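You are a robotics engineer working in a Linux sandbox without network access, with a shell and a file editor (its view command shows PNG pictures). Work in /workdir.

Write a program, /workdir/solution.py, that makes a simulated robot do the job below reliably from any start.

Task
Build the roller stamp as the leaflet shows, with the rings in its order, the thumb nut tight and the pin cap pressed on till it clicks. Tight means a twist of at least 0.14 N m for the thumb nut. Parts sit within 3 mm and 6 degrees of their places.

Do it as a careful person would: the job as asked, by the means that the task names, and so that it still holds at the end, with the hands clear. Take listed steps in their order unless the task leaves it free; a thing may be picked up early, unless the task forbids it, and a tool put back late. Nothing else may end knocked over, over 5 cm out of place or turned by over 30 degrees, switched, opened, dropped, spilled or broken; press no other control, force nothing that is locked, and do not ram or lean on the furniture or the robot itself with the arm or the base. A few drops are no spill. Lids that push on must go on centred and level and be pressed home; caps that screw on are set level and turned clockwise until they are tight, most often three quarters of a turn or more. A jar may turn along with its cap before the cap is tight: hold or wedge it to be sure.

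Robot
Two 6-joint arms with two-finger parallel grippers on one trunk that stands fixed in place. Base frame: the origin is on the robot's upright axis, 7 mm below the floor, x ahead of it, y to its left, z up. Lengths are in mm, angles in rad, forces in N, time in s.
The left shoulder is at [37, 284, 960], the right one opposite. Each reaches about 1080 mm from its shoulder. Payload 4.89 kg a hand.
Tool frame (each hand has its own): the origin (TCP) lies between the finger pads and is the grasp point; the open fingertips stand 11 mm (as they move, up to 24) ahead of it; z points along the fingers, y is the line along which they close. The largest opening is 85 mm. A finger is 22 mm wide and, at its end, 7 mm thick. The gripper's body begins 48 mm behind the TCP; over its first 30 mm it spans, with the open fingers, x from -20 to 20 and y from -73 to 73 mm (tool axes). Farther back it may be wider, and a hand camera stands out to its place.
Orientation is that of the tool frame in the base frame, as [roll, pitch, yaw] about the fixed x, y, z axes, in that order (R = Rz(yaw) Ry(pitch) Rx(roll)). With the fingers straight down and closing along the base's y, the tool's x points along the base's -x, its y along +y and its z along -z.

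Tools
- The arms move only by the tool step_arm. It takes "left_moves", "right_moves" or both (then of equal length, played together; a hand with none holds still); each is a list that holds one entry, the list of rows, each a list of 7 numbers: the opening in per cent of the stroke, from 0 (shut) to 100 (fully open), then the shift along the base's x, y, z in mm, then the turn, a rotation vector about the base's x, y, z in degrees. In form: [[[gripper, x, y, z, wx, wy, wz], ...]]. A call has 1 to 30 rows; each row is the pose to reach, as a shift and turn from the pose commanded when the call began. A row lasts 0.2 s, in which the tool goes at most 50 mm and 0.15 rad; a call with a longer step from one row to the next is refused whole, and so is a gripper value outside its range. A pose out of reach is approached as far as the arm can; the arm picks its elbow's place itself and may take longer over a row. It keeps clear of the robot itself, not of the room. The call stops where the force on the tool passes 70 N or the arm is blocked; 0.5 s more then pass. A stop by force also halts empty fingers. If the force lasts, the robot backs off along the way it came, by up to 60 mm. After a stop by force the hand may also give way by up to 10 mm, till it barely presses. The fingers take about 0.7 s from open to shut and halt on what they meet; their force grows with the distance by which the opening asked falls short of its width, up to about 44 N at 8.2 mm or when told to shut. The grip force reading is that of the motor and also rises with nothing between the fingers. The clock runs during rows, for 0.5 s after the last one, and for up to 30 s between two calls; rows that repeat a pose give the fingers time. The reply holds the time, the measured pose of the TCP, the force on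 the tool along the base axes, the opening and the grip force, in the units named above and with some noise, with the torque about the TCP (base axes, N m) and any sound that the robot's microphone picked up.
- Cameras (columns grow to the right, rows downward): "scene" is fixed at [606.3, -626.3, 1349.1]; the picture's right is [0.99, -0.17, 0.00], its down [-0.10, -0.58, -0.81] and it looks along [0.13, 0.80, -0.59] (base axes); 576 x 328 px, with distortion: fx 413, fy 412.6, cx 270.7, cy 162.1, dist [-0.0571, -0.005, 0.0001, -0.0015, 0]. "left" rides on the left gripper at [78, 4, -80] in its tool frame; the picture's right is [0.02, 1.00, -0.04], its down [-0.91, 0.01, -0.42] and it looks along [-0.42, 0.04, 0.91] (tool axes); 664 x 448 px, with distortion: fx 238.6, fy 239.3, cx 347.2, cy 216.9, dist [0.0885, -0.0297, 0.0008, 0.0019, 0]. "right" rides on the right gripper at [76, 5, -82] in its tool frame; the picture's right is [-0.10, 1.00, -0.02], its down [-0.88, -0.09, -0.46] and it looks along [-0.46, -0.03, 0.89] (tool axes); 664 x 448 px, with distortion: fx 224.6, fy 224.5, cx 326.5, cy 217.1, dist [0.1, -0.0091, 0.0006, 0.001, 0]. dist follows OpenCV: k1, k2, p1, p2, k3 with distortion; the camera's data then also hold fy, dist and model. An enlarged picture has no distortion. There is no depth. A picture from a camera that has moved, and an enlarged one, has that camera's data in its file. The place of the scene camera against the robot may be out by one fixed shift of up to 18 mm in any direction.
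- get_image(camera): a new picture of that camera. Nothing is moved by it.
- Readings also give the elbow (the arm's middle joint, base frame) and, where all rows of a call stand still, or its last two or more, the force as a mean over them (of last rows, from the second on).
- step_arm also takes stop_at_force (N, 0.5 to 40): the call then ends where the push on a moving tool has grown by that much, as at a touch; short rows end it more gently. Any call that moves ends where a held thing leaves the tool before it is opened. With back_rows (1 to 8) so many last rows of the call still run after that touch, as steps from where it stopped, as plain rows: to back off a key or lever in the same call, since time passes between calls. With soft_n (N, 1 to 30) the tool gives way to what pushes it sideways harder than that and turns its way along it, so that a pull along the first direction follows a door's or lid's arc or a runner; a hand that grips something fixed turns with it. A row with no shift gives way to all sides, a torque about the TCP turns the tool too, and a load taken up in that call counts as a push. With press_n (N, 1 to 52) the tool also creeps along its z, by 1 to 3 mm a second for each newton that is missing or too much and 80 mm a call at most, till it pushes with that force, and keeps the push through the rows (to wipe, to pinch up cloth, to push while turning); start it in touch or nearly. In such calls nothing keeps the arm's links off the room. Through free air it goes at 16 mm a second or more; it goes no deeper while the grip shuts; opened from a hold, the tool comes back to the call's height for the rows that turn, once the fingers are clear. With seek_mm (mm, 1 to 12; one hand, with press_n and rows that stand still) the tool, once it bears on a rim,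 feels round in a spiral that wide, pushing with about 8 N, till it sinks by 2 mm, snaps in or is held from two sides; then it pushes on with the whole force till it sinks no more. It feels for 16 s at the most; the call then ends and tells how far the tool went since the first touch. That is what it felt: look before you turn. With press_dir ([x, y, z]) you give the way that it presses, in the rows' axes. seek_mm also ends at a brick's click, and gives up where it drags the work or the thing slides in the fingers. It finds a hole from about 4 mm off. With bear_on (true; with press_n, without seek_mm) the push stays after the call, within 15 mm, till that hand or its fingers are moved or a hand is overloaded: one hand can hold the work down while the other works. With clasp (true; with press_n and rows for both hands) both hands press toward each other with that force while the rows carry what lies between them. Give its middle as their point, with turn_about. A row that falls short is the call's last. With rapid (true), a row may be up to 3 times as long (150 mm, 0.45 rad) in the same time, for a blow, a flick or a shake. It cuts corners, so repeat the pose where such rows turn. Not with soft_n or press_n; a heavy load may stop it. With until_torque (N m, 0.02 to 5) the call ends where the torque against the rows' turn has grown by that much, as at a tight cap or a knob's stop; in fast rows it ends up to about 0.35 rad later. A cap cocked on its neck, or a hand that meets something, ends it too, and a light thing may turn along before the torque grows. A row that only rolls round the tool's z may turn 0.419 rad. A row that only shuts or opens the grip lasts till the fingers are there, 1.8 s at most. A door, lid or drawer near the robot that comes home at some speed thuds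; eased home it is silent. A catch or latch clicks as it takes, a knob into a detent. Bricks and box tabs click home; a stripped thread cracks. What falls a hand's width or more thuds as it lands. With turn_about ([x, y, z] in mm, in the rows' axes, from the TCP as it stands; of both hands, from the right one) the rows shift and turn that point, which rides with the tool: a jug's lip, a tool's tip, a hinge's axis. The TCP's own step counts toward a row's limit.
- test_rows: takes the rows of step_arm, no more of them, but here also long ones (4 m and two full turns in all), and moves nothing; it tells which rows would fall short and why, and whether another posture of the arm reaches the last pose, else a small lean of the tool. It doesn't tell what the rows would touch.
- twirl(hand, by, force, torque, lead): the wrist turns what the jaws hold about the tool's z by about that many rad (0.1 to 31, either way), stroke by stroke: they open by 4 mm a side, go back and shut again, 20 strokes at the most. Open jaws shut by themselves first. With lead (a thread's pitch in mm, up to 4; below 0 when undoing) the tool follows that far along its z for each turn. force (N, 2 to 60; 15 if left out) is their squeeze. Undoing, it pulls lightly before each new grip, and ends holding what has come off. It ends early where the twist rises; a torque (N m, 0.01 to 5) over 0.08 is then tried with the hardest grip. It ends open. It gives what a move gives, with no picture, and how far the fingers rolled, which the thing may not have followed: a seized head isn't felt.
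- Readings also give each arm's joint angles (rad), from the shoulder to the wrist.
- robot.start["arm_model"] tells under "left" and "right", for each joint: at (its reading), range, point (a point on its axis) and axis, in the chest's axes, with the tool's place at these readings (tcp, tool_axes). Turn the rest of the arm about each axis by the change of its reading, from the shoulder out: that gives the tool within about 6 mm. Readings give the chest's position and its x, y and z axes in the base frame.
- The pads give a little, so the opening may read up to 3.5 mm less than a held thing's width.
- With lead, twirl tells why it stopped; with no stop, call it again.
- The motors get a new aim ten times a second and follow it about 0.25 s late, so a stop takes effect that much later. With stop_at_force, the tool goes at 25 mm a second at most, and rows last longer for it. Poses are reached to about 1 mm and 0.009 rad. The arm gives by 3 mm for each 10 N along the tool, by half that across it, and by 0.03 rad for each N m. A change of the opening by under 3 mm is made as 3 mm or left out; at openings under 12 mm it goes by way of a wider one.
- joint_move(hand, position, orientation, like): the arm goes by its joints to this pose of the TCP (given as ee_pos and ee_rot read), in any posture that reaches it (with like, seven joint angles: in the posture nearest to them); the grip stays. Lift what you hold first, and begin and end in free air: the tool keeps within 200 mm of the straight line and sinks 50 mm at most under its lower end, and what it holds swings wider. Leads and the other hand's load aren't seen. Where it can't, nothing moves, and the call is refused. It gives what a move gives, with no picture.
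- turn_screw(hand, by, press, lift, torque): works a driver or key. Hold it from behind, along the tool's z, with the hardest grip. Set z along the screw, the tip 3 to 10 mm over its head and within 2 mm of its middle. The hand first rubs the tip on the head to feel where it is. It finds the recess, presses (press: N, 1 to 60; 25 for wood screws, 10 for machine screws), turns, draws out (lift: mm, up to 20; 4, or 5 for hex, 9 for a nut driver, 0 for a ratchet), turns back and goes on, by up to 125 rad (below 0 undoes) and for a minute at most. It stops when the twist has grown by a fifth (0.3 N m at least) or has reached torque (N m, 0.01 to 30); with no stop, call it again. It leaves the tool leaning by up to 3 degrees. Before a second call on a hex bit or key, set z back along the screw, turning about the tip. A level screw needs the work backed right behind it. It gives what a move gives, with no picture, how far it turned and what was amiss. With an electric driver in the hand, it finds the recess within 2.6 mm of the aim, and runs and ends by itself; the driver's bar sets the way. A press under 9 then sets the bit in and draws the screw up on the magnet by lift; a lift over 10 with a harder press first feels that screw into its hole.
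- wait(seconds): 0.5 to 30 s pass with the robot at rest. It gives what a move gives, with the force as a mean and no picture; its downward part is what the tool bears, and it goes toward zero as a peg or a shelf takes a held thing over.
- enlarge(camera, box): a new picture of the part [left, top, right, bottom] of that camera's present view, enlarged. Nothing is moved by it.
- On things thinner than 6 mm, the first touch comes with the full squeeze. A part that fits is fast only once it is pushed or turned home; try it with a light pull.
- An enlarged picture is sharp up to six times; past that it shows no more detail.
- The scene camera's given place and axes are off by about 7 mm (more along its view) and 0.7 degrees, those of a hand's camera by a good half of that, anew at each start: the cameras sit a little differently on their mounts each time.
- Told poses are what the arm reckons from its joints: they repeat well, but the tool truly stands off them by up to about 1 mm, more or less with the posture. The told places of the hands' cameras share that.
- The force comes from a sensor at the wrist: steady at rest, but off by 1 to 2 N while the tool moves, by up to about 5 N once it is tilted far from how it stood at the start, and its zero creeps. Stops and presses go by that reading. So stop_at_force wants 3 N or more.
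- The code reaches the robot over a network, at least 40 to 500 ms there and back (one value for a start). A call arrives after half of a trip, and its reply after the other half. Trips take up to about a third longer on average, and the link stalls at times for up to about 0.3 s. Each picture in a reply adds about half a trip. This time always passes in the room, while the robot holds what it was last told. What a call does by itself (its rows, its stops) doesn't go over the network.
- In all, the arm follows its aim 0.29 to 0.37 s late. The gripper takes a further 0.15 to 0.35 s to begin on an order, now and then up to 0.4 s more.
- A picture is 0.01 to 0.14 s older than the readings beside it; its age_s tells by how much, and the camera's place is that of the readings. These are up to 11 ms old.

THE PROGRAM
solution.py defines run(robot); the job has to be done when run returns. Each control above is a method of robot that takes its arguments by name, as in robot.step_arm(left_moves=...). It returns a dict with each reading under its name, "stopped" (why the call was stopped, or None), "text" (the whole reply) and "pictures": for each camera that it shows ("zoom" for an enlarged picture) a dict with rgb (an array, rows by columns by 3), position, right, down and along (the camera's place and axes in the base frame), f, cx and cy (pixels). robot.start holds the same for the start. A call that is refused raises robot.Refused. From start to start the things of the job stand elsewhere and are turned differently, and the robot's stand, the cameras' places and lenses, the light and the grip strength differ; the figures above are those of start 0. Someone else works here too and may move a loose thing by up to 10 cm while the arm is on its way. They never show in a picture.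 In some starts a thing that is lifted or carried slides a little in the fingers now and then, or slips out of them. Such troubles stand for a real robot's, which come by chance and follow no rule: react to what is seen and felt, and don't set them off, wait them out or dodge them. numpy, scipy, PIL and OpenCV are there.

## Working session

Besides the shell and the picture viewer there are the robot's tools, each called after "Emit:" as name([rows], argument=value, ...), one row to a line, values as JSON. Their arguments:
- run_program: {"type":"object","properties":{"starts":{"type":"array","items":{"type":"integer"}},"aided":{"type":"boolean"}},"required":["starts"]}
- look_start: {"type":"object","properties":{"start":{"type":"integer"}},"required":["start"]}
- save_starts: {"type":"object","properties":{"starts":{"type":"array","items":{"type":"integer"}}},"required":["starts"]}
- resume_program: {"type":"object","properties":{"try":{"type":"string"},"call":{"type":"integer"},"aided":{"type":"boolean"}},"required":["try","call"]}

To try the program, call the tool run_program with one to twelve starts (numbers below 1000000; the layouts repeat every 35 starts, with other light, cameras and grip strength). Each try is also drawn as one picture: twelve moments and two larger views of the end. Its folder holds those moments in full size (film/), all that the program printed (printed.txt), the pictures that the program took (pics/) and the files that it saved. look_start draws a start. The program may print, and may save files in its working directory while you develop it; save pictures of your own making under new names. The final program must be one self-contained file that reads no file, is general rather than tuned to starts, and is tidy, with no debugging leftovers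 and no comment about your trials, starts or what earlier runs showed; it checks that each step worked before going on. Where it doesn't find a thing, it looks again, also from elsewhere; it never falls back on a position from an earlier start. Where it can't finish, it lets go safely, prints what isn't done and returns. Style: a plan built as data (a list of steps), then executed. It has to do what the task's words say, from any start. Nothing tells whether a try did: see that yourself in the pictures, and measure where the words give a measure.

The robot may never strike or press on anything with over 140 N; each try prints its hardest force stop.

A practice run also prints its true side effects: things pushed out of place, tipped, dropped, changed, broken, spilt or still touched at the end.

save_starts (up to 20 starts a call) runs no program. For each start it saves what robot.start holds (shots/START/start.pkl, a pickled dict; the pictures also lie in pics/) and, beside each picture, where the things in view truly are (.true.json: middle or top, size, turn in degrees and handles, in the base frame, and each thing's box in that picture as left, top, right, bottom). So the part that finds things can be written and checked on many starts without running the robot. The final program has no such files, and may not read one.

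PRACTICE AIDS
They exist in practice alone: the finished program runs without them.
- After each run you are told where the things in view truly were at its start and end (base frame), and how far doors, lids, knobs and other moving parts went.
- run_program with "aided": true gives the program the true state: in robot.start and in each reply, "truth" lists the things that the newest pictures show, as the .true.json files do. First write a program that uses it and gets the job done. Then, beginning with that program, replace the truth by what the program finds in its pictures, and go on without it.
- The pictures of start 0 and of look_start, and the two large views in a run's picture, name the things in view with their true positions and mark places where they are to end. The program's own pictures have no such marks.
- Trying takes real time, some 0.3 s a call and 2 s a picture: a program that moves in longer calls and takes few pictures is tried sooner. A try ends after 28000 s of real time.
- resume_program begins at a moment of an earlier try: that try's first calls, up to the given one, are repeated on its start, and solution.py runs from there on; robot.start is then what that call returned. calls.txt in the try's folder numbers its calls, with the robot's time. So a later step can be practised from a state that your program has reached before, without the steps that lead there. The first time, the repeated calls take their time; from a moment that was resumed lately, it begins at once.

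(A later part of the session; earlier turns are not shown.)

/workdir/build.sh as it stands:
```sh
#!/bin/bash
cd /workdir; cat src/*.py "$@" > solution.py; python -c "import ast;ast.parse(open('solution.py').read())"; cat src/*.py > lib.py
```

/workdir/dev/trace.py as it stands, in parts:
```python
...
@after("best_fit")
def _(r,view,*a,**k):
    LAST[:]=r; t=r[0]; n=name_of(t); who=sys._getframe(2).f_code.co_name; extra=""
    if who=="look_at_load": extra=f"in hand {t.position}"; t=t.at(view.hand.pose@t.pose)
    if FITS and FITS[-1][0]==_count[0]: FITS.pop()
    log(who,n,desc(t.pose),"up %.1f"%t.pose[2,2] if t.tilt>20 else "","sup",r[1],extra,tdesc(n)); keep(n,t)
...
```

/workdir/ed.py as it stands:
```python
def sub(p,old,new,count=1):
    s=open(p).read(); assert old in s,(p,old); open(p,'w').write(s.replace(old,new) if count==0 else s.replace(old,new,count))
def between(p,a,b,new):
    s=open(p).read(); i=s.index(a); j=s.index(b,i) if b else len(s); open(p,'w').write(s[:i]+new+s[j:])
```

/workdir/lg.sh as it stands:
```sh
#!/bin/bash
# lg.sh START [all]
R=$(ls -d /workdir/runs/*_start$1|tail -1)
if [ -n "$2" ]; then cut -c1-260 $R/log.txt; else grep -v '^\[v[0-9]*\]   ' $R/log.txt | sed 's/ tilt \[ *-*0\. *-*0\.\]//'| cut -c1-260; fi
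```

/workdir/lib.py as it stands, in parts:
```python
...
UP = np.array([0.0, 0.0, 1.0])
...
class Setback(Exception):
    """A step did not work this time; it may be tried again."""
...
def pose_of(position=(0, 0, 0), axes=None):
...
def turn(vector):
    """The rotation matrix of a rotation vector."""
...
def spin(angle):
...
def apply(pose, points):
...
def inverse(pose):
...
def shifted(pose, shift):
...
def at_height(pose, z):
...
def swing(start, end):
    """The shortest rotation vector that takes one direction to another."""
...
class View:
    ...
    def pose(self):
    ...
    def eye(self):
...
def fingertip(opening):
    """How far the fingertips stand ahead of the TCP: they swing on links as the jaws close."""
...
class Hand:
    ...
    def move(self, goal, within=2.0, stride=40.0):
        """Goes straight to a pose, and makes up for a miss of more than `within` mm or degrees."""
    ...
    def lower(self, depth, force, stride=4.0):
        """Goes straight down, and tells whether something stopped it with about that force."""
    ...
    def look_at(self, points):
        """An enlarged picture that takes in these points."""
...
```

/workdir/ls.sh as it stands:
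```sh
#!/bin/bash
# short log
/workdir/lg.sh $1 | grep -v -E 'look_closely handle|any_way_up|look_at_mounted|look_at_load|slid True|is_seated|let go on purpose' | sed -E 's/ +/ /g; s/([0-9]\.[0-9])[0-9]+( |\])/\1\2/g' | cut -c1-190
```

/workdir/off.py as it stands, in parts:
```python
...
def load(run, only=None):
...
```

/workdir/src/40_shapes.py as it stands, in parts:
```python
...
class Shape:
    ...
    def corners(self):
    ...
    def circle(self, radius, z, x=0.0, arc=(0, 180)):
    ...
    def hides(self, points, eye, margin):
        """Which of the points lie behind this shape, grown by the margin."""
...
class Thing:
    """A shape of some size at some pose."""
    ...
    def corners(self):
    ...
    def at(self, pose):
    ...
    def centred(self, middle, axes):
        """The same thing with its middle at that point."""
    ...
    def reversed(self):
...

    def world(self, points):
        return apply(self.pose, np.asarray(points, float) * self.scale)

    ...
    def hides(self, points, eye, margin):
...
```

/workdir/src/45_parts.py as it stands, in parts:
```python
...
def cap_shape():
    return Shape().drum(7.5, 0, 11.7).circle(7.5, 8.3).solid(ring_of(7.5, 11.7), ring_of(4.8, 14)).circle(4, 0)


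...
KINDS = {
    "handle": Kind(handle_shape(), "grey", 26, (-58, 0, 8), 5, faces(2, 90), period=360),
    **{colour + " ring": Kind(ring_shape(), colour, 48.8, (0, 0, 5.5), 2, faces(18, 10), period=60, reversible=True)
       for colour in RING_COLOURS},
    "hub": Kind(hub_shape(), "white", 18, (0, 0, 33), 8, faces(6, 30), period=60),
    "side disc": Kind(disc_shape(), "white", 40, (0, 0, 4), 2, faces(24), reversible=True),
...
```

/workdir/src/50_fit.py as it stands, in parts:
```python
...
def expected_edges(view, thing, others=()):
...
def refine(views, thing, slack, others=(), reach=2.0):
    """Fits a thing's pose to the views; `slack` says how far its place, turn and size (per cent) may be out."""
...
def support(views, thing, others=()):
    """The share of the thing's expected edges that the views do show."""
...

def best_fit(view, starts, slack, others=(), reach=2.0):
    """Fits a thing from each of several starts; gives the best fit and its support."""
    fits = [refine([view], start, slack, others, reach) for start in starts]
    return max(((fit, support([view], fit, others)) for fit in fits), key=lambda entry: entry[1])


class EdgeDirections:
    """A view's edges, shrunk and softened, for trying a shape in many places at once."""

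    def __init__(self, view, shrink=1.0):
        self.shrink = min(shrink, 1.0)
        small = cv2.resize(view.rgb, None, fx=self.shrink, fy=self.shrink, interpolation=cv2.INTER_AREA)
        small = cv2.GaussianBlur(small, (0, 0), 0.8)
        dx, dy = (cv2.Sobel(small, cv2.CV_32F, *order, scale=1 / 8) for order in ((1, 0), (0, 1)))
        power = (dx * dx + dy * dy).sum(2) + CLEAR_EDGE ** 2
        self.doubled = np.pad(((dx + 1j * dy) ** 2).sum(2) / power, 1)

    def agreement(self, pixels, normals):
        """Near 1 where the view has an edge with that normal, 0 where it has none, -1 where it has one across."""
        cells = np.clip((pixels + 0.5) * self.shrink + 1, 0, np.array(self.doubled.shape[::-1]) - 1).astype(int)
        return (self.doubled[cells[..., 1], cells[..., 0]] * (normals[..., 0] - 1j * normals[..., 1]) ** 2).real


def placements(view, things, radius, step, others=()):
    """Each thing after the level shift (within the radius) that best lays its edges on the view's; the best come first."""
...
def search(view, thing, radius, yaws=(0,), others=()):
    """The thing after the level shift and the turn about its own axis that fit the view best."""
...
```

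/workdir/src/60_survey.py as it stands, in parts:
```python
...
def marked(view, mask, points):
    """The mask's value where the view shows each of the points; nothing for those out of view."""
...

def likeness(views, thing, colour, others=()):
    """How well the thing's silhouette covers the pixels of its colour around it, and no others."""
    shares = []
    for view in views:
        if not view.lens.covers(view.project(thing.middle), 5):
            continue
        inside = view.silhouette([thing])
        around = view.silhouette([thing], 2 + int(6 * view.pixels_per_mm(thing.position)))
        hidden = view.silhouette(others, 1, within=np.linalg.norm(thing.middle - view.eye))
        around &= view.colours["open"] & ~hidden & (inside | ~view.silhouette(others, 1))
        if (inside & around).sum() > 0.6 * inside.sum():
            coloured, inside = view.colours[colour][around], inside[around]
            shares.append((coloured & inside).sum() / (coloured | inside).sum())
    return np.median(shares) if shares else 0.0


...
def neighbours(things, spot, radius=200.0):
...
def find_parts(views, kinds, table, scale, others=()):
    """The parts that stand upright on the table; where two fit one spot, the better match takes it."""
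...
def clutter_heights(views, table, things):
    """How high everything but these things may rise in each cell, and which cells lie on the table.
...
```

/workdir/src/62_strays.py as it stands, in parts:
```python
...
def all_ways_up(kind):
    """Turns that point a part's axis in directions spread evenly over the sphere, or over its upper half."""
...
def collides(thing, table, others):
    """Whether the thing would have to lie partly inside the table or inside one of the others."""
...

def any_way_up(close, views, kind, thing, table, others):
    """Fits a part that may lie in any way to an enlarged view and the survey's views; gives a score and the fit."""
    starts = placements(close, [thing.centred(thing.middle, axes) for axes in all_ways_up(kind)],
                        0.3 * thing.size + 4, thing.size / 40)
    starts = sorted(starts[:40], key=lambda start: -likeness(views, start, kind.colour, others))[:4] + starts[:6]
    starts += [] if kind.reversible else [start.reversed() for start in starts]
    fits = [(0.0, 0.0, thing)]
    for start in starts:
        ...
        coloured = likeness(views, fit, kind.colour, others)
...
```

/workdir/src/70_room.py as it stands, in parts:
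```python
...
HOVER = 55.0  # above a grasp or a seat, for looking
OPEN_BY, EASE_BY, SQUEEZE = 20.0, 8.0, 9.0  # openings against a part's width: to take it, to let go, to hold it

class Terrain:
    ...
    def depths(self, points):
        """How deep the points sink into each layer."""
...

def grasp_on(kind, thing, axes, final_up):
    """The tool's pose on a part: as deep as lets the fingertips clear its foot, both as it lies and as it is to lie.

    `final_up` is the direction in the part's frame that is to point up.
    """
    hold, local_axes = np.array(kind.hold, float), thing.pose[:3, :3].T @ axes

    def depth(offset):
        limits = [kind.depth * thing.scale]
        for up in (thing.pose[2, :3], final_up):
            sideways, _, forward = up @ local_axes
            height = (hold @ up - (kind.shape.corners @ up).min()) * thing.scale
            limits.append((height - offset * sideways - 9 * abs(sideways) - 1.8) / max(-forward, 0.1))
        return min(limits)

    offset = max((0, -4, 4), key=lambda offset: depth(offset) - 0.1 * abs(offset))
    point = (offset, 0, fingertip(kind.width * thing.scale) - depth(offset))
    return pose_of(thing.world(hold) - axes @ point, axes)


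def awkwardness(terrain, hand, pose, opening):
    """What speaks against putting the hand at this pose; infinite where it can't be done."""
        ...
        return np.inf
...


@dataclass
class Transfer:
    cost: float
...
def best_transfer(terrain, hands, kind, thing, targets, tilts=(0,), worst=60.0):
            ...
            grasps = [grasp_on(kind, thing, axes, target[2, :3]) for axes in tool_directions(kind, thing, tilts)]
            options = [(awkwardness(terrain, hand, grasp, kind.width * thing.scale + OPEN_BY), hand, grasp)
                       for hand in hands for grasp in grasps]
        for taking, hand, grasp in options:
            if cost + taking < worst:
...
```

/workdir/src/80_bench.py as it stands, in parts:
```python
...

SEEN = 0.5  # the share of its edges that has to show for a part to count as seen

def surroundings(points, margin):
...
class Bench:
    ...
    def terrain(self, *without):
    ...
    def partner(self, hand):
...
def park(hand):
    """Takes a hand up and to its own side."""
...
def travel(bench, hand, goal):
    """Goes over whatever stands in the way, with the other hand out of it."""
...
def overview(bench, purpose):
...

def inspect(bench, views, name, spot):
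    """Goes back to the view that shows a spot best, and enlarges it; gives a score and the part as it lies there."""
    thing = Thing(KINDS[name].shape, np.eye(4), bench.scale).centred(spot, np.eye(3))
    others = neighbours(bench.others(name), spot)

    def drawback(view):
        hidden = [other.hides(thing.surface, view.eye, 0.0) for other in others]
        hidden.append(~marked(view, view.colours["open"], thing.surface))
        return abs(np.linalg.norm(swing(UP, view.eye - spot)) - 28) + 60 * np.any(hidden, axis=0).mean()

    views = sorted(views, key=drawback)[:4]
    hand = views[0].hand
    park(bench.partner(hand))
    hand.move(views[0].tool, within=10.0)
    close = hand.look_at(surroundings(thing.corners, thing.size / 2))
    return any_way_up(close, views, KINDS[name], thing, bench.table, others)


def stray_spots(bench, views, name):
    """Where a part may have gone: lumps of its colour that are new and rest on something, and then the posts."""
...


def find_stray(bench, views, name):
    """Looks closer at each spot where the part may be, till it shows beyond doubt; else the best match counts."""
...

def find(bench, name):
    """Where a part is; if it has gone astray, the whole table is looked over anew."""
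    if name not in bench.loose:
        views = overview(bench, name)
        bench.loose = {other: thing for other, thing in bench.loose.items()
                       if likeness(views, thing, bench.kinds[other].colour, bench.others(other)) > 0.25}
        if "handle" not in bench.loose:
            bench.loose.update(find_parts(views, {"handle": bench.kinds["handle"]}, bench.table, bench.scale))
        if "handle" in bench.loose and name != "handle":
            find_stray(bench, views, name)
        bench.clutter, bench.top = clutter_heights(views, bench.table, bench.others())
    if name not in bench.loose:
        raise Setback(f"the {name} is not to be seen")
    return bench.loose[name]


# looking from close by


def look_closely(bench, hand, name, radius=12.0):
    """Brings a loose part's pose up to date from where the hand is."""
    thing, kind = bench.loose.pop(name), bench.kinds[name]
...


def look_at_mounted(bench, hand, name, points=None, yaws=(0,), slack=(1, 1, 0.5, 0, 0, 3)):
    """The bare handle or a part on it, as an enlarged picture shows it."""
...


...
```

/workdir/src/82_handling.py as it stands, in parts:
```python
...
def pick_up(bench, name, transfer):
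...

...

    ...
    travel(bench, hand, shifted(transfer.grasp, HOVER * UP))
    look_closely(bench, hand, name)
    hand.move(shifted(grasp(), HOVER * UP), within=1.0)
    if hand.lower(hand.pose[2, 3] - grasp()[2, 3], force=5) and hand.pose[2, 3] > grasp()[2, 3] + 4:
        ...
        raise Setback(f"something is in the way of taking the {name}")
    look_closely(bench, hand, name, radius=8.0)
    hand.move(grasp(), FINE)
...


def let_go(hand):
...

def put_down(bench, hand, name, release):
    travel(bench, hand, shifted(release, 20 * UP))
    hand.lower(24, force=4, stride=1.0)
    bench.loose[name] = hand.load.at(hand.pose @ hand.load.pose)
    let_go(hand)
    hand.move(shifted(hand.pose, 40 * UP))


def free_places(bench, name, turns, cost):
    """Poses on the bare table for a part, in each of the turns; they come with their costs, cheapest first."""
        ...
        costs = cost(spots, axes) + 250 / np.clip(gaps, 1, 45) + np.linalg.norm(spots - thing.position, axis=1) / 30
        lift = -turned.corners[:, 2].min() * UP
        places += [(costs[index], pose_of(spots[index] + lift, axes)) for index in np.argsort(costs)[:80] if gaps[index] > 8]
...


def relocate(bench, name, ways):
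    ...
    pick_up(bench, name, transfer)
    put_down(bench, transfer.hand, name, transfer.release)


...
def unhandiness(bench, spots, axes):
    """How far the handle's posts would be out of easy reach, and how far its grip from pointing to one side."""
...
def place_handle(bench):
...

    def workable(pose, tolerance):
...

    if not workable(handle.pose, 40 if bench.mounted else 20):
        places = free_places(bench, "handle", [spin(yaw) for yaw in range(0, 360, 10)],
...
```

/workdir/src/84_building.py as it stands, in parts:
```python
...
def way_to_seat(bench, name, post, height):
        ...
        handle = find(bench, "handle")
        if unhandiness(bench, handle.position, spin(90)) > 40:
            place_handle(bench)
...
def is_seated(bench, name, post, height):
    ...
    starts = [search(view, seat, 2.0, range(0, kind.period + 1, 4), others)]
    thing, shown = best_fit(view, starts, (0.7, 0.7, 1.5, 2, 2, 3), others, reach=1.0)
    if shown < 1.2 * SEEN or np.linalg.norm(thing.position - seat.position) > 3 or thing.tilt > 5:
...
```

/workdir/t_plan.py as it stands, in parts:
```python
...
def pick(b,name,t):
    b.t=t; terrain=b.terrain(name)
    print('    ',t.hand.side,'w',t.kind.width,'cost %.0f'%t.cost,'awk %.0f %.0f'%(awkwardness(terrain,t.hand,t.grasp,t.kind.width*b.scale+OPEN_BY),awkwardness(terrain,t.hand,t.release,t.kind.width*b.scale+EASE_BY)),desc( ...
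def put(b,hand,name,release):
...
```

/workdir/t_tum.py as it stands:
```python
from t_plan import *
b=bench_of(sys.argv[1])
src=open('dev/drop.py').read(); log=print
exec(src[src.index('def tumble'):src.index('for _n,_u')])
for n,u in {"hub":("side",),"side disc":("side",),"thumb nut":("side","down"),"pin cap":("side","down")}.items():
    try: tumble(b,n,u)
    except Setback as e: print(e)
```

```bash
cd /workdir && rm -rf src_v2 && cp -r src src_v2 && python - <<'E'
from ed import *
# best_fit over several views
between('src/50_fit.py','def best_fit','class EdgeDirections','''def best_fit(views, starts, slack, others=(), reach=2.0):
    """Fits a thing from each of several starts; gives the best fit and its support."""
    fits = [refine(views, start, slack, others, reach) for start in starts]
    return max(((fit, support(views, fit, others)) for fit in fits), key=lambda entry: entry[1])


''')
sub('src/40_shapes.py','''    def world(self, points):''','''    def settled(self, table, tolerance):
        """The thing upright on the table, provided that none of its corners has to move farther than that."""
        flat = self.centred(self.middle, turn(swing(self.pose[:3, 2], UP)) @ self.pose[:3, :3])
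        flat = self.at(at_height(flat.pose, table))
        return flat if np.linalg.norm(flat.corners - self.corners, axis=1).max() < tolerance else self

    def world(self, points):''')
between('src/62_strays.py','def any_way_up',None,'''def any_way_up(enlarged, views, kind, thing, table, others):
    """Fits a part that may lie in any way to enlarged views and the survey's views; gives a score and the fit."""
    turned, starts = [thing.centred(thing.middle, axes) for axes in all_ways_up(kind)], []
    for view in enlarged:
        placed = placements(view, turned, 0.3 * thing.size + 4, thing.size / 40)
        starts += sorted(placed[:40], key=lambda start: -likeness(views, start, kind.colour, others))[:3] + placed[:4]
    starts += [] if kind.reversible else [start.reversed() for start in starts]
    fits = [(0.0, 0.0, thing)]
    for start in starts:
        fit = refine(enlarged + views, start, (4, 4, 4, 10, 10, 10), others, reach=thing.size / 16)
        coloured = likeness(views, fit, kind.colour, others)
        fit = search(enlarged[0], fit, 1.0, range(0, kind.period + 1, 5), others)
        fit, shown = best_fit(enlarged, [fit], (4, 4, 4, 5, 5, 5), others, reach=1.0)
        if coloured > 0.3 and not collides(fit, table, others):
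            count = sum(len(expected_edges(view, fit, others).points) for view in enlarged)
            fit = fit.reversed() if kind.reversible and fit.tilt > 90 else fit
            fits.append(((shown - 0.4) * np.sqrt(coloured * count), shown * np.sqrt(coloured), fit.settled(table, 3.0)))
    return max(fits, key=lambda entry: entry[0])[1:]
''')
between('src/80_bench.py','def inspect','def stray_spots','''def inspect(bench, views, name, spot):
    """Goes back to the two views that show a spot best, and enlarges it; gives a score and the part as it lies there."""
    thing = Thing(KINDS[name].shape, np.eye(4), bench.scale).centred(spot, np.eye(3))
    others = neighbours(bench.others(name), spot)

    def drawback(view):
        hidden = [other.hides(thing.surface, view.eye, 0.0) for other in others]
        hidden.append(~marked(view, view.colours["open"], thing.surface))
        return abs(np.linalg.norm(swing(UP, view.eye - spot)) - 28) + 60 * np.any(hidden, axis=0).mean()

    views, enlarged = sorted(views, key=drawback)[:4], []
    for view in views[:2]:
        park(bench.partner(view.hand))
        view.hand.move(view.tool, within=10.0)
        enlarged.append(view.hand.look_at(surroundings(thing.corners, thing.size / 2)))
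    return any_way_up(enlarged, views, KINDS[name], thing, bench.table, others)


''')
between('src/80_bench.py','def find(bench','# looking from close by','''def find(bench, name):
    """Where a part is; if it has gone astray, the whole table is looked over anew."""
    def still_there(other):
        return likeness(views, bench.loose[other], bench.kinds[other].colour, bench.others(other), unseen=1.0) > 0.25

    if name not in bench.loose:
        views = overview(bench, name)
        if "handle" not in bench.loose or not still_there("handle"):
            bench.loose.pop("handle", None)
            for handle in find_parts(views, {"handle": bench.kinds["handle"]}, bench.table, bench.scale).values():
                bench.loose["handle"] = refine(views, handle, (5, 5, 10, 5, 5, 5), reach=4.0).settled(bench.table, 4.0)
        bench.loose = {other: thing for other, thing in bench.loose.items() if still_there(other)}
        if "handle" in bench.loose and name != "handle":
            find_stray(bench, views, name)
        bench.clutter, bench.top = clutter_heights(views, bench.table, bench.others())
    if name not in bench.loose:
        raise Setback(f"the {name} is not to be seen")
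    return bench.loose[name]


''')
between('src/80_bench.py','def look_closely','def look_at_mounted','''def look_closely(bench, hand, name, earlier=()):
    """Brings a loose part's pose up to date from where the hand is, together with earlier views; gives the view."""
    thing, kind = bench.loose.pop(name), bench.kinds[name]
    others = neighbours(bench.others(), thing.position)
    view = hand.look_at(surroundings(thing.corners, 10))
    span = {0: 0, 60: 30, 360: 10}[kind.period]
    starts = [thing, search(view, thing, 10, np.arange(-span, span + 1, 2), others)]
    slack = (3, 3, 3, 4, 4, 5) if thing.tilt > LEVEL else (3, 3, 0.7, 0, 0, 5)
    thing, shown = best_fit([view, *earlier], starts, slack, others)
    if shown < SEEN * (0.8 if name == "handle" else 1):
        raise Setback(f"the {name} is no longer where it was")
    bench.loose[name] = thing
    return view


''')
sub('src/80_bench.py','''SEEN = 0.5 ''','''LEVEL = 0.01  # the tilt of what is known to stand flat on the table
SEEN = 0.5 ''')
sub('src/80_bench.py','best_fit(view,','best_fit([view],',0)
sub('src/84_building.py','best_fit(view,','best_fit([view],')
sub('src/84_building.py','if unhandiness(bench, handle.position, spin(90)) > 40:','if handle.tilt > LEVEL or unhandiness(bench, handle.position, spin(90)) > 40:')
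sub('src/60_survey.py','def likeness(views, thing, colour, others=()):','def likeness(views, thing, colour, others=(), unseen=0.0):')
sub('src/60_survey.py','if shares else 0.0','if shares else unseen')
sub('src/82_handling.py','''    look_closely(bench, hand, name)
    hand.move(shifted(grasp(), HOVER''','''    from_above = look_closely(bench, hand, name)
    hand.move(shifted(grasp(), HOVER''')
sub('src/82_handling.py','look_closely(bench, hand, name, radius=8.0)','look_closely(bench, hand, name, [from_above] if bench.loose[name].tilt > LEVEL or abs(tilt) > 15 else [])')
between('src/82_handling.py','def put_down','def free_places','''def put_down(bench, hand, name, release):
    travel(bench, hand, shifted(release, 15 * UP))
    hand.lower(25, force=4, stride=1.0)
    bench.loose[name] = hand.load.at(hand.pose @ hand.load.pose).settled(bench.table, 15.0)
    let_go(hand)
    hand.move(shifted(hand.pose, 40 * UP))


''')
sub('src/82_handling.py','lift = -turned.corners[:, 2].min() * UP','lift = (OVERHANG - turned.corners[:, 2].min()) * UP')
sub('src/82_handling.py','''    put_down(bench, transfer.hand, name, transfer.release)
''','''    left = transfer.hand.load.at(transfer.release @ transfer.hand.load.pose).settled(bench.table + OVERHANG, 8.0)
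    put_down(bench, transfer.hand, name, left.pose @ inverse(transfer.hand.load.pose))
''')
sub('src/82_handling.py','if not workable(handle.pose, 40','if handle.tilt > LEVEL or not workable(handle.pose, 40')
sub('src/70_room.py','''OPEN_BY, EASE_BY''','''OVERHANG = 5.0  # how far the fingertips may stand below a part that is set down on another face
OPEN_BY, EASE_BY''')
between('src/70_room.py','def grasp_on','def awkwardness','''def grasp_on(kind, thing, axes, final_up):
    """The tool's pose on a part: as deep as the table allows, both as the part lies and as it is to lie.

    `final_up` is the direction in the part's frame that is to point up.
    """
    hold, local_axes = np.array(kind.hold, float), thing.pose[:3, :3].T @ axes

    def depth(offset):
        limits = [kind.depth * thing.scale]
        for up, gap in ((thing.pose[2, :3], 1.8), (final_up, -OVERHANG)):
            sideways, _, forward = up @ local_axes
            height = (hold @ up - (kind.shape.corners @ up).min()) * thing.scale
            limits.append((height - offset * sideways - 9 * abs(sideways) - gap) / max(-forward, 0.1))
        return min(limits)

    offset = max(range(-4, 5), key=lambda offset: depth(offset) - 0.1 * abs(offset))
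    point = (offset, 0, fingertip(kind.width * thing.scale) - depth(offset))
    return pose_of(thing.world(hold) - axes @ point, axes)


''')
sub('src/70_room.py','''@dataclass
class Transfer:''','''def grasp_cost(terrain, hand, kind, thing, grasp):
    """As awkwardness, and more for a shallow hold or for one at which the camera would not see the part."""
    hold, width = thing.world(kind.hold), kind.width * thing.scale
    depth = fingertip(width) - apply(inverse(grasp), hold)[2]
    sight = np.linspace((grasp @ hand.mount)[:3, 3] + HOVER * UP, hold, 40)[:-3]
    return awkwardness(terrain, hand, grasp, width + OPEN_BY) + 8 * max(2 - depth, 0) + 20 * (terrain.depths(sight)[0] > 0)


@dataclass
class Transfer:''')
sub('src/70_room.py','''            options = [(awkwardness(terrain, hand, grasp, kind.width * thing.scale + OPEN_BY), hand, grasp)
                       for hand in hands for grasp in grasps]
''','''            options = [(grasp_cost(terrain, hand, kind, thing, grasp), hand, grasp) for hand in hands for grasp in grasps]
''')
sub('dev/trace.py','''def _(r,view,*a,**k):
    LAST''','''def _(r,views,*a,**k):
    view=views[0]; LAST''')
sub('src/45_parts.py','.circle(4, 0)','.circle(3.5, 0)')
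E
./build.sh; cat t_stray.py; python t_tum.py runs/025_start8/state_3.pkl
```

```text
from off import *
import sys,time
def bench_of(d,run=None):
    b=Bench.__new__(Bench); b.kinds=dict(KINDS); b.mounted={}; b.scale=s=d['scale']; b.table=d['table']; b.loose={n:Thing(KINDS[n].shape,p,s) for n,p in d['loose'].items()}
    for n,p in d["mounted"].items(): b.note_mounted(n,p[0,3]/b.scale,p[2,3]/b.scale,heading(p[:3,0])+b.loose["handle"].yaw)
    if run:
        f=pickle.load(open(run+'/state_1.pkl','rb')); b.clutter,b.top=f['clutter'],f['top']; b.first_places=[Thing(KINDS[n].shape,p,s) for n,p in f['loose'].items()]
        b.first_views=[sort_colours(v) for v in load(run,lambda n,t:7<=n<=12)[0]]
    return b
def cases(runs):
    for run in runs:
        for f in sorted(glob.glob(run+'/stray_*.pkl')): yield run,pickle.load(open(f,'rb'))
if __name__=='__main__':
  mode=sys.argv[1]; seen=set()
  for run,d in cases(sys.argv[2:]):
    name=d['name']; c=np.array(d['truth']['centre']); b=bench_of(d,run); kind=KINDS[name]
    if mode=='spots':
        if (run,d['views'][0]) in seen: continue
        seen.add((run,d['views'][0]))
        views=[sort_colours(v) for v in load(run,lambda n,t:n in d['views'])[0]]; S=[]
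        lib.inspect=lambda b,v,n,spot:(S.append(spot),(0,None))[1]
        find_stray(b,views,name); print(run[5:],d['close'],name,[int(np.linalg.norm(s-c)) for s in S[:-6]])
    else:
        V=load(run,lambda n,t:n in d['views']+[d['close']])[0]; views=[sort_colours(v) for v in V[:-1]]; close=V[-1]; t0=time.time()
        lib.park=lambda h:None; b.partner=lambda h:None
        for v in views: v.hand.move=lambda *a,**k:None; v.hand.look_at=lambda p:close
        sc,t=inspect(b,views,name,d['spot']); o=neighbours(b.others(),t.middle)
        if sc or np.linalg.norm(d['spot']-c)<20: print(run[5:],d['close'],name,'score %.2f'%sc,'close %.2f wide %.2f like %.2f'%(support([close],t,o),support(views,t,o),likeness(views,t,kind.colour,o)),'err',(t.middle-c).round(1),'tilt %.0f'%t.tilt,d['truth'].get('tilt',0),'%.0fs'%(time.time()-t0),flush=True)
TUMBLE hub side
     left w 18 cost 27 awk 5 8 [759. -41. 786.] yaw 148 z [ 0.54 -0.34 -0.77] -> [699.  83. 776.] yaw -150 z [-0.66 -0.38 -0.64]Traceback (most recent call last):
  File "/workdir/t_tum.py", line 6, in <module>
    try: tumble(b,n,u)
         ~~~~~~^^^^^^^
  File "<string>", line 7, in tumble
  File "/workdir/lib.py", line 1476, in relocate
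    left = transfer.hand.load.at(transfer.release @ transfer.hand.load.pose).settled(bench.table + OVERHANG, 8.0)
           ^^^^^^^^^^^^^^^^^^^^^
AttributeError: 'NoneType' object has no attribute 'at'
```

```bash
cd /workdir && python - <<'E'
from ed import *
sub('src/82_handling.py',' if bench.loose[name].tilt > LEVEL or abs(tilt) > 15 else [])',')')
sub('t_plan.py','b.t=t; terrain','b.t=t; t.hand.load=t.thing.at(inverse(t.grasp)@t.thing.pose); terrain')
sub('t_plan.py',"'cost %.0f'%t.cost,","'cost %.0f'%t.cost,'depth %.1f'%(fingertip(t.kind.width*b.scale)-t.hand.load.world(t.kind.hold)[2]),")
E
./build.sh; python t_tum.py runs/025_start8/state_3.pkl | cut -c1-60; for r in runs/02[235]_*; do echo $r; grep look_at_load $r/log.txt | sed -E 's/.*look_at_load ([a-z ]+) \[.*tilt (\[[^]]*\]).*in hand (\[[^]]*\]).*/\1 \2 \3/; s/ +/ /g; s/([0-9]\.[0-9])[0-9]/\1/g' | tr '\n' ';'; echo; done
```

```text
TUMBLE hub side
     left w 18 cost 27 depth 7.9 awk 5 8 [759. -41. 786.] ya
TUMBLE side disc side
     right w 40 cost 48 depth -0.7 awk 4 9 [ 845. -235.  767
TUMBLE thumb nut side
     right w 25.6 cost 26 depth 4.9 awk 9 7 [ 750. -126.  76
TUMBLE thumb nut down
     left w 25.6 cost 54 depth 4.9 awk 26 10 [ 719. -119.  7
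TUMBLE pin cap side
     left w 15 cost 23 depth 2.5 awk 6 8 [735.  45. 767.] ya
TUMBLE pin cap down
     right w 15 cost 29 depth 3.0 awk 4 9 [659.  59. 773.] y
runs/022_start1

runs/022_start24
hub [-0.5 -0.6] [-0.4 0.1 50.6];red ring [0.3 0.5] [ 0.5 0.0 24.3];red ring [0.3 0.3] [ 0.9 0.0 27.6];
runs/022_start33
hub [-0.1 0.3] [ 0.1 0.0 47.3];blue ring [ 0.1 -0.0] [-0.7 -0.0 25.2];blue ring [-0.3 -0.4] [-1.1 0.0 26.1];green ring [-0.2 0.2] [-0.2 0.0 25.4];green ring [-5.2 -1.8] [-0.6 0.8 26.0];yellow ring [0.4 0.0] [-0.7 -0.0 24.6];yellow ring [ 0.2 -0.1] [-0.0 -0.0 24.7];red ring [ 0.3 -0.1] [ 0.0 -0.0 24.7];side disc [0.2 0.2] [-0.2 -0.0 25.7];thumb nut [-0.8 0.3] [-0.7 0.0 28.6 ];ink roller [0.3 0.5] [-0.0 0.3 53. ];
runs/023_start1
hub [-0.0 -0.2] [-0.2 -0.0 47.4];blue ring [0.1 0.3] [-0.0 -0.0 25.4];red ring [-0.1 -0.4] [-0.5 0.0 24.7];red ring [ 0.0 -0.1] [-0.1 0.0 24.4];yellow ring [-0.0 -0.0] [-0.2 0.0 25.1];green ring [ 0.0 -0.6] [ 0.5 -0.0 25.0];green ring [ 0.2 -0.0] [-0.3 0.0 24.4];side disc [-0.0 -0.2 ] [-0.0 -0. 24.7];side disc [-0.3 0.4] [ 0.3 0. 25.2];thumb nut [-0.0 -0.1] [-0.8 0.0 29.0];thumb nut [-0.3 -0.0] [ 0.4 0.0 28.5];ink roller [-0.0 -0.6] [ 0.8 0.2 51.7];
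runs/023_start5
hub [-0.0 0.0] [ 0.6 0.0 48.6];hub [ 0.4 -0.1] [ 0.0 0.0 48.4];red ring [ 0.1 -0.2] [ 0.1 0.0 25.6];red ring [0.0 0.0] [ 0.0 0.0 25.3];blue ring [0. 0.2] [-0.3 0.0 25.4];yellow ring [-0. 0.0] [-0.0 0.0 25.7];green ring [ 0.2 -0.0] [ 0.2 0.0 25.5];green ring [-0.3 0.0] [-0.2 0.0 26.0];side disc [-0.0 -0.3] [-0. 0.0 25.3];side disc [1.4 0.3] [ 0.0 0.0 23.8];thumb nut [0.2 0.1 ] [-0.0 0.0 27.9];thumb nut [-0.3 -0.1] [ 0.3 0.0 27.2];ink roller [0.2 0.2] [-1.4 0. 53.1];ink roller [0.1 0.5] [-0.6 0.1 52.9];pin cap [-0.1 -0.1] [-0.1 0.0 27.3];pin cap [-0.2 -0.0] [-1.5 0.0 28.5];
runs/025_start13
hub [-0.6 -0.0] [-0.5 -0.0 49.9];red ring [ 0.1 -0.1] [-0.1 -0.0 25.1];blue ring [-0.1 0.2] [-0.2 -0.0 24.8];blue ring [ 0.3 -0.1] [ 0.1 -0.0 25.2];yellow ring [-0.2 0.2] [ 0.2 -0.0 25.1];green ring [-0.1 0.2] [-0.6 -0.0 24.6];side disc [-0.0 0.0] [-0.2 -0.0 24.3];thumb nut [-0.1 0.3] [-0.0 0.0 29.5];thumb nut [-0.1 0.1] [-0.1 0.0 27.5];ink roller [0.0 0.0] [-0.2 0.2 52.2];ink roller [0.0 0.0] [-0.3 -0.0 53. ];
runs/025_start8
hub [-0.3 -0.1] [-0.0 -0.0 45.3 ];blue ring [-0.0 0.2] [ 0.0 0.0 24.7];blue ring [0.0 0.1] [ 0.3 -0.0 25.4];red ring [ 0.3 -0.0] [-0.0 -0.0 25.3 ];yellow ring [ 0.1 -0.2] [ 0.2 -0.0 24.5];green ring [-0.3 0.7] [-0.6 0.0 27.5];side disc [-0.3 -0.2] [ 0.4 -0.0 24.9];thumb nut [-0.4 -0.3] [ 0.2 -0.0 28.0];thumb nut [0.0 0.2] [-0.4 -0.0 27.7];ink roller [-0.0 0.2] [ 0.2 0.0 52.9];ink roller [0.0 0.1] [-0.1 -0.0 52.0];ink roller [0.0 0.0] [ 0.1 0.0 51.8];
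```

```bash
cd /workdir && cat > dev/p.py <<'E'

SEED=2; DROPS={"hub":1,"red ring":1,"side disc":1,"thumb nut":1,"ink roller":1,"pin cap":2}
TUMBLE={"pin cap":("side","down")}
E
cat > sl.sh <<'E'
#!/bin/bash
# shortest log
/workdir/ls.sh $1 | grep -v -E 'transfer .* None' | tac | awk '{if($2=="transfer"&&p==$1$2)next; p=$1$2; print}' | tac | grep -v -E 'look_closely.*sup (0.[789]|1.0)|seated|transfer.*cost 1?[0-9] |=====|nut height' | cut -c1-170
E
chmod +x sl.sh; ./build.sh dev/rec.py dev/trace.py dev/p.py dev/drop.py
```

```text
(no output)
```

Emit:
run_program(starts=[17,21], aided=true)

```text
start 17: the program ran to its end; ended at 1760 s after 923 calls; force stops 0; side effects: none; picture: runs/026_start17/film.png
truly, at the start (base frame, mm): roller stamp handle middle [770.0, -64.0, 784.0], turned -106.0 degrees; roller hub middle [726.0, 127.0, 769.0], turned 155.0 degrees; blue bone ring middle [700.0, 16.0, 749.0], turned -31.0 degrees; red heart ring middle [806.0, -214.0, 749.0], turned 47.0 degrees; yellow paw ring middle [725.0, -316.0, 749.0], turned -135.0 degrees; green dot ring middle [847.0, -380.0, 749.0], turned -112.0 degrees; side disc middle [693.0, -234.0, 748.0], turned -157.0 degrees; ink roller middle [633.0, -128.0, 770.0], turned -140.0 degrees; thumb nut middle [918.0, -236.0, 751.0], turned -139.0 degrees; pin cap middle [929.0, -39.0, 751.0], turned -56.0 degrees; battery lamp middle [663.0, 186.0, 781.0], turned -72.0 degrees; yellow baby t-shirt middle [796.0, -532.0, 766.0], its own corners (two of the hem, then the upper outer ends) [[766.0, -578.0, 745.0], [740.0, -516.0, 745.0], [771.0, -483.0, 744.0], [858.0, -615.0, 744.0]], the middle of its top edge [791.0, -503.0, 773.0], 28% lying open
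truly, at the end (base frame, mm): roller stamp handle middle [726.0, -124.0, 784.0], turned 100.0 degrees; blue bone ring middle [719.0, -92.0, 762.0], turned 0.0 degrees; red heart ring middle [720.0, -92.0, 774.0], turned 180.0 degrees; yellow paw ring middle [720.0, -92.0, 786.0], turned -60.0 degrees; green dot ring middle [720.0, -92.0, 797.0], turned 0.0 degrees; side disc middle [720.0, -92.0, 808.0], turned 137.0 degrees; ink roller middle [713.0, -53.0, 779.0], turned 6.0 degrees; thumb nut middle [720.0, -92.0, 827.0], turned 115.0 degrees; pin cap middle [713.0, -52.0, 814.0], turned -173.0 degrees; battery lamp middle [663.0, 186.0, 781.0], turned -72.0 degrees; teal tree layer middle [795.0, 502.0, 791.0], turned -96.0 degrees; yellow baby t-shirt middle [796.0, -532.0, 766.0], its own corners (two of the hem, then the upper outer ends) [[766.0, -578.0, 745.0], [740.0, -516.0, 745.0], [771.0, -483.0, 744.0], [858.0, -615.0, 744.0]], the middle of its top edge [791.0, -503.0, 773.0], 28% lying open; light box case middle [857.0, 332.0, 792.0], turned -94.0 degrees; panel rack middle [841.0, 497.0, 754.0], turned -96.0 degrees
Setback in the step 'put the hub on the axle': the left hand fell short.
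Setback in the step 'put ring 2 on the hub': let go on purpose.
Setback in the step 'put the side disc on the axle': let go on purpose.
Setback in the step 'put the side disc on the axle': the side disc does not sit in its place.
Setback in the step 'set the thumb nut on the thread': let go on purpose.
Setback in the step 'set the thumb nut on the thread': the thumb nut is no longer where it was.
Setback in the step 'put the ink roller on the pin': let go on purpose.
Setback in the step 'set the pin cap on the pin': let go on purpose.
Setback in the step 'set the pin cap on the pin': let go on purpose.
The roller stamp is built, with its rings in the order blue, red, yellow, green.

start 21: the program ran to its end; ended at 1508 s after 723 calls; force stops 0; side effects: none; picture: runs/026_start21/film.png
truly, at the start (base frame, mm): roller stamp handle middle [707.0, 272.0, 786.0], turned -76.0 degrees; roller hub middle [940.0, 259.0, 773.0], turned 171.0 degrees; green dot ring middle [832.0, 209.0, 755.0], turned 51.0 degrees; red heart ring middle [781.0, -59.0, 755.0], turned 152.0 degrees; yellow paw ring middle [959.0, 137.0, 755.0], turned 134.0 degrees; blue bone ring middle [861.0, -127.0, 755.0], turned 30.0 degrees; side disc middle [833.0, 104.0, 754.0], turned -136.0 degrees; ink roller middle [912.0, 111.0, 774.0], turned -175.0 degrees; thumb nut middle [765.0, 17.0, 757.0], turned -50.0 degrees; pin cap middle [839.0, 19.0, 757.0], turned -105.0 degrees; battery lamp middle [691.0, 418.0, 785.0], turned -78.0 degrees; red kennel layer middle [675.0, 662.0, 794.0], turned -71.0 degrees; green grass layer middle [702.0, 671.0, 794.0], turned -71.0 degrees; light box lid middle [847.0, 342.0, 764.0], turned -71.0 degrees; teal tree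 layer middle [728.0, 681.0, 794.0], turned -71.0 degrees; light box case middle [876.0, 533.0, 795.0], turned -84.0 degrees
truly, at the end (base frame, mm): roller stamp handle middle [686.0, 147.0, 786.0], turned -80.0 degrees; green dot ring middle [691.0, 118.0, 767.0], turned 28.0 degrees; red heart ring middle [691.0, 118.0, 777.0], turned -92.0 degrees; yellow paw ring middle [691.0, 118.0, 788.0], turned 28.0 degrees; blue bone ring middle [691.0, 118.0, 799.0], turned 28.0 degrees; side disc middle [691.0, 118.0, 808.0], turned -138.0 degrees; ink roller middle [697.0, 82.0, 782.0], turned -51.0 degrees; thumb nut middle [691.0, 118.0, 825.0], turned 7.0 degrees; pin cap middle [724.0, -61.0, 757.0], turned -28.0 degrees; battery lamp middle [691.0, 418.0, 785.0], turned -78.0 degrees; red kennel layer middle [675.0, 662.0, 794.0], turned -71.0 degrees; green grass layer middle [702.0, 671.0, 794.0], turned -71.0 degrees; light box lid middle [847.0, 342.0, 764.0], turned -71.0 degrees; teal tree layer middle [728.0, 681.0, 794.0], turned -71.0 degrees; yellow baby t-shirt middle [876.0, -326.0, 772.0], its own corners (two of the hem, then the upper outer ends) [[852.0, -375.0, 752.0], [818.0, -317.0, 752.0], [844.0, -280.0, 751.0], [948.0, -401.0, 751.0]], the middle of its top edge [867.0, -298.0, 780.0], 28% lying open; white diffuser middle [754.0, 690.0, 794.0], turned -71.0 degrees
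Setback in the step 'put the hub on the axle': let go on purpose.
Setback in the step 'put ring 2 on the hub': let go on purpose.
Setback in the step 'put the side disc on the axle': let go on purpose.
Setback in the step 'set the thumb nut on the thread': let go on purpose.
Setback in the step 'put the ink roller on the pin': let go on purpose.
Setback in the step 'tumble pin cap': the pin cap is no longer where it was.
Setback in the step 'tumble pin cap': the pin cap is no longer where it was.
Not done: tumble pin cap; set the pin cap on the pin; press the pin cap on till it clicks; take the hands away.
```

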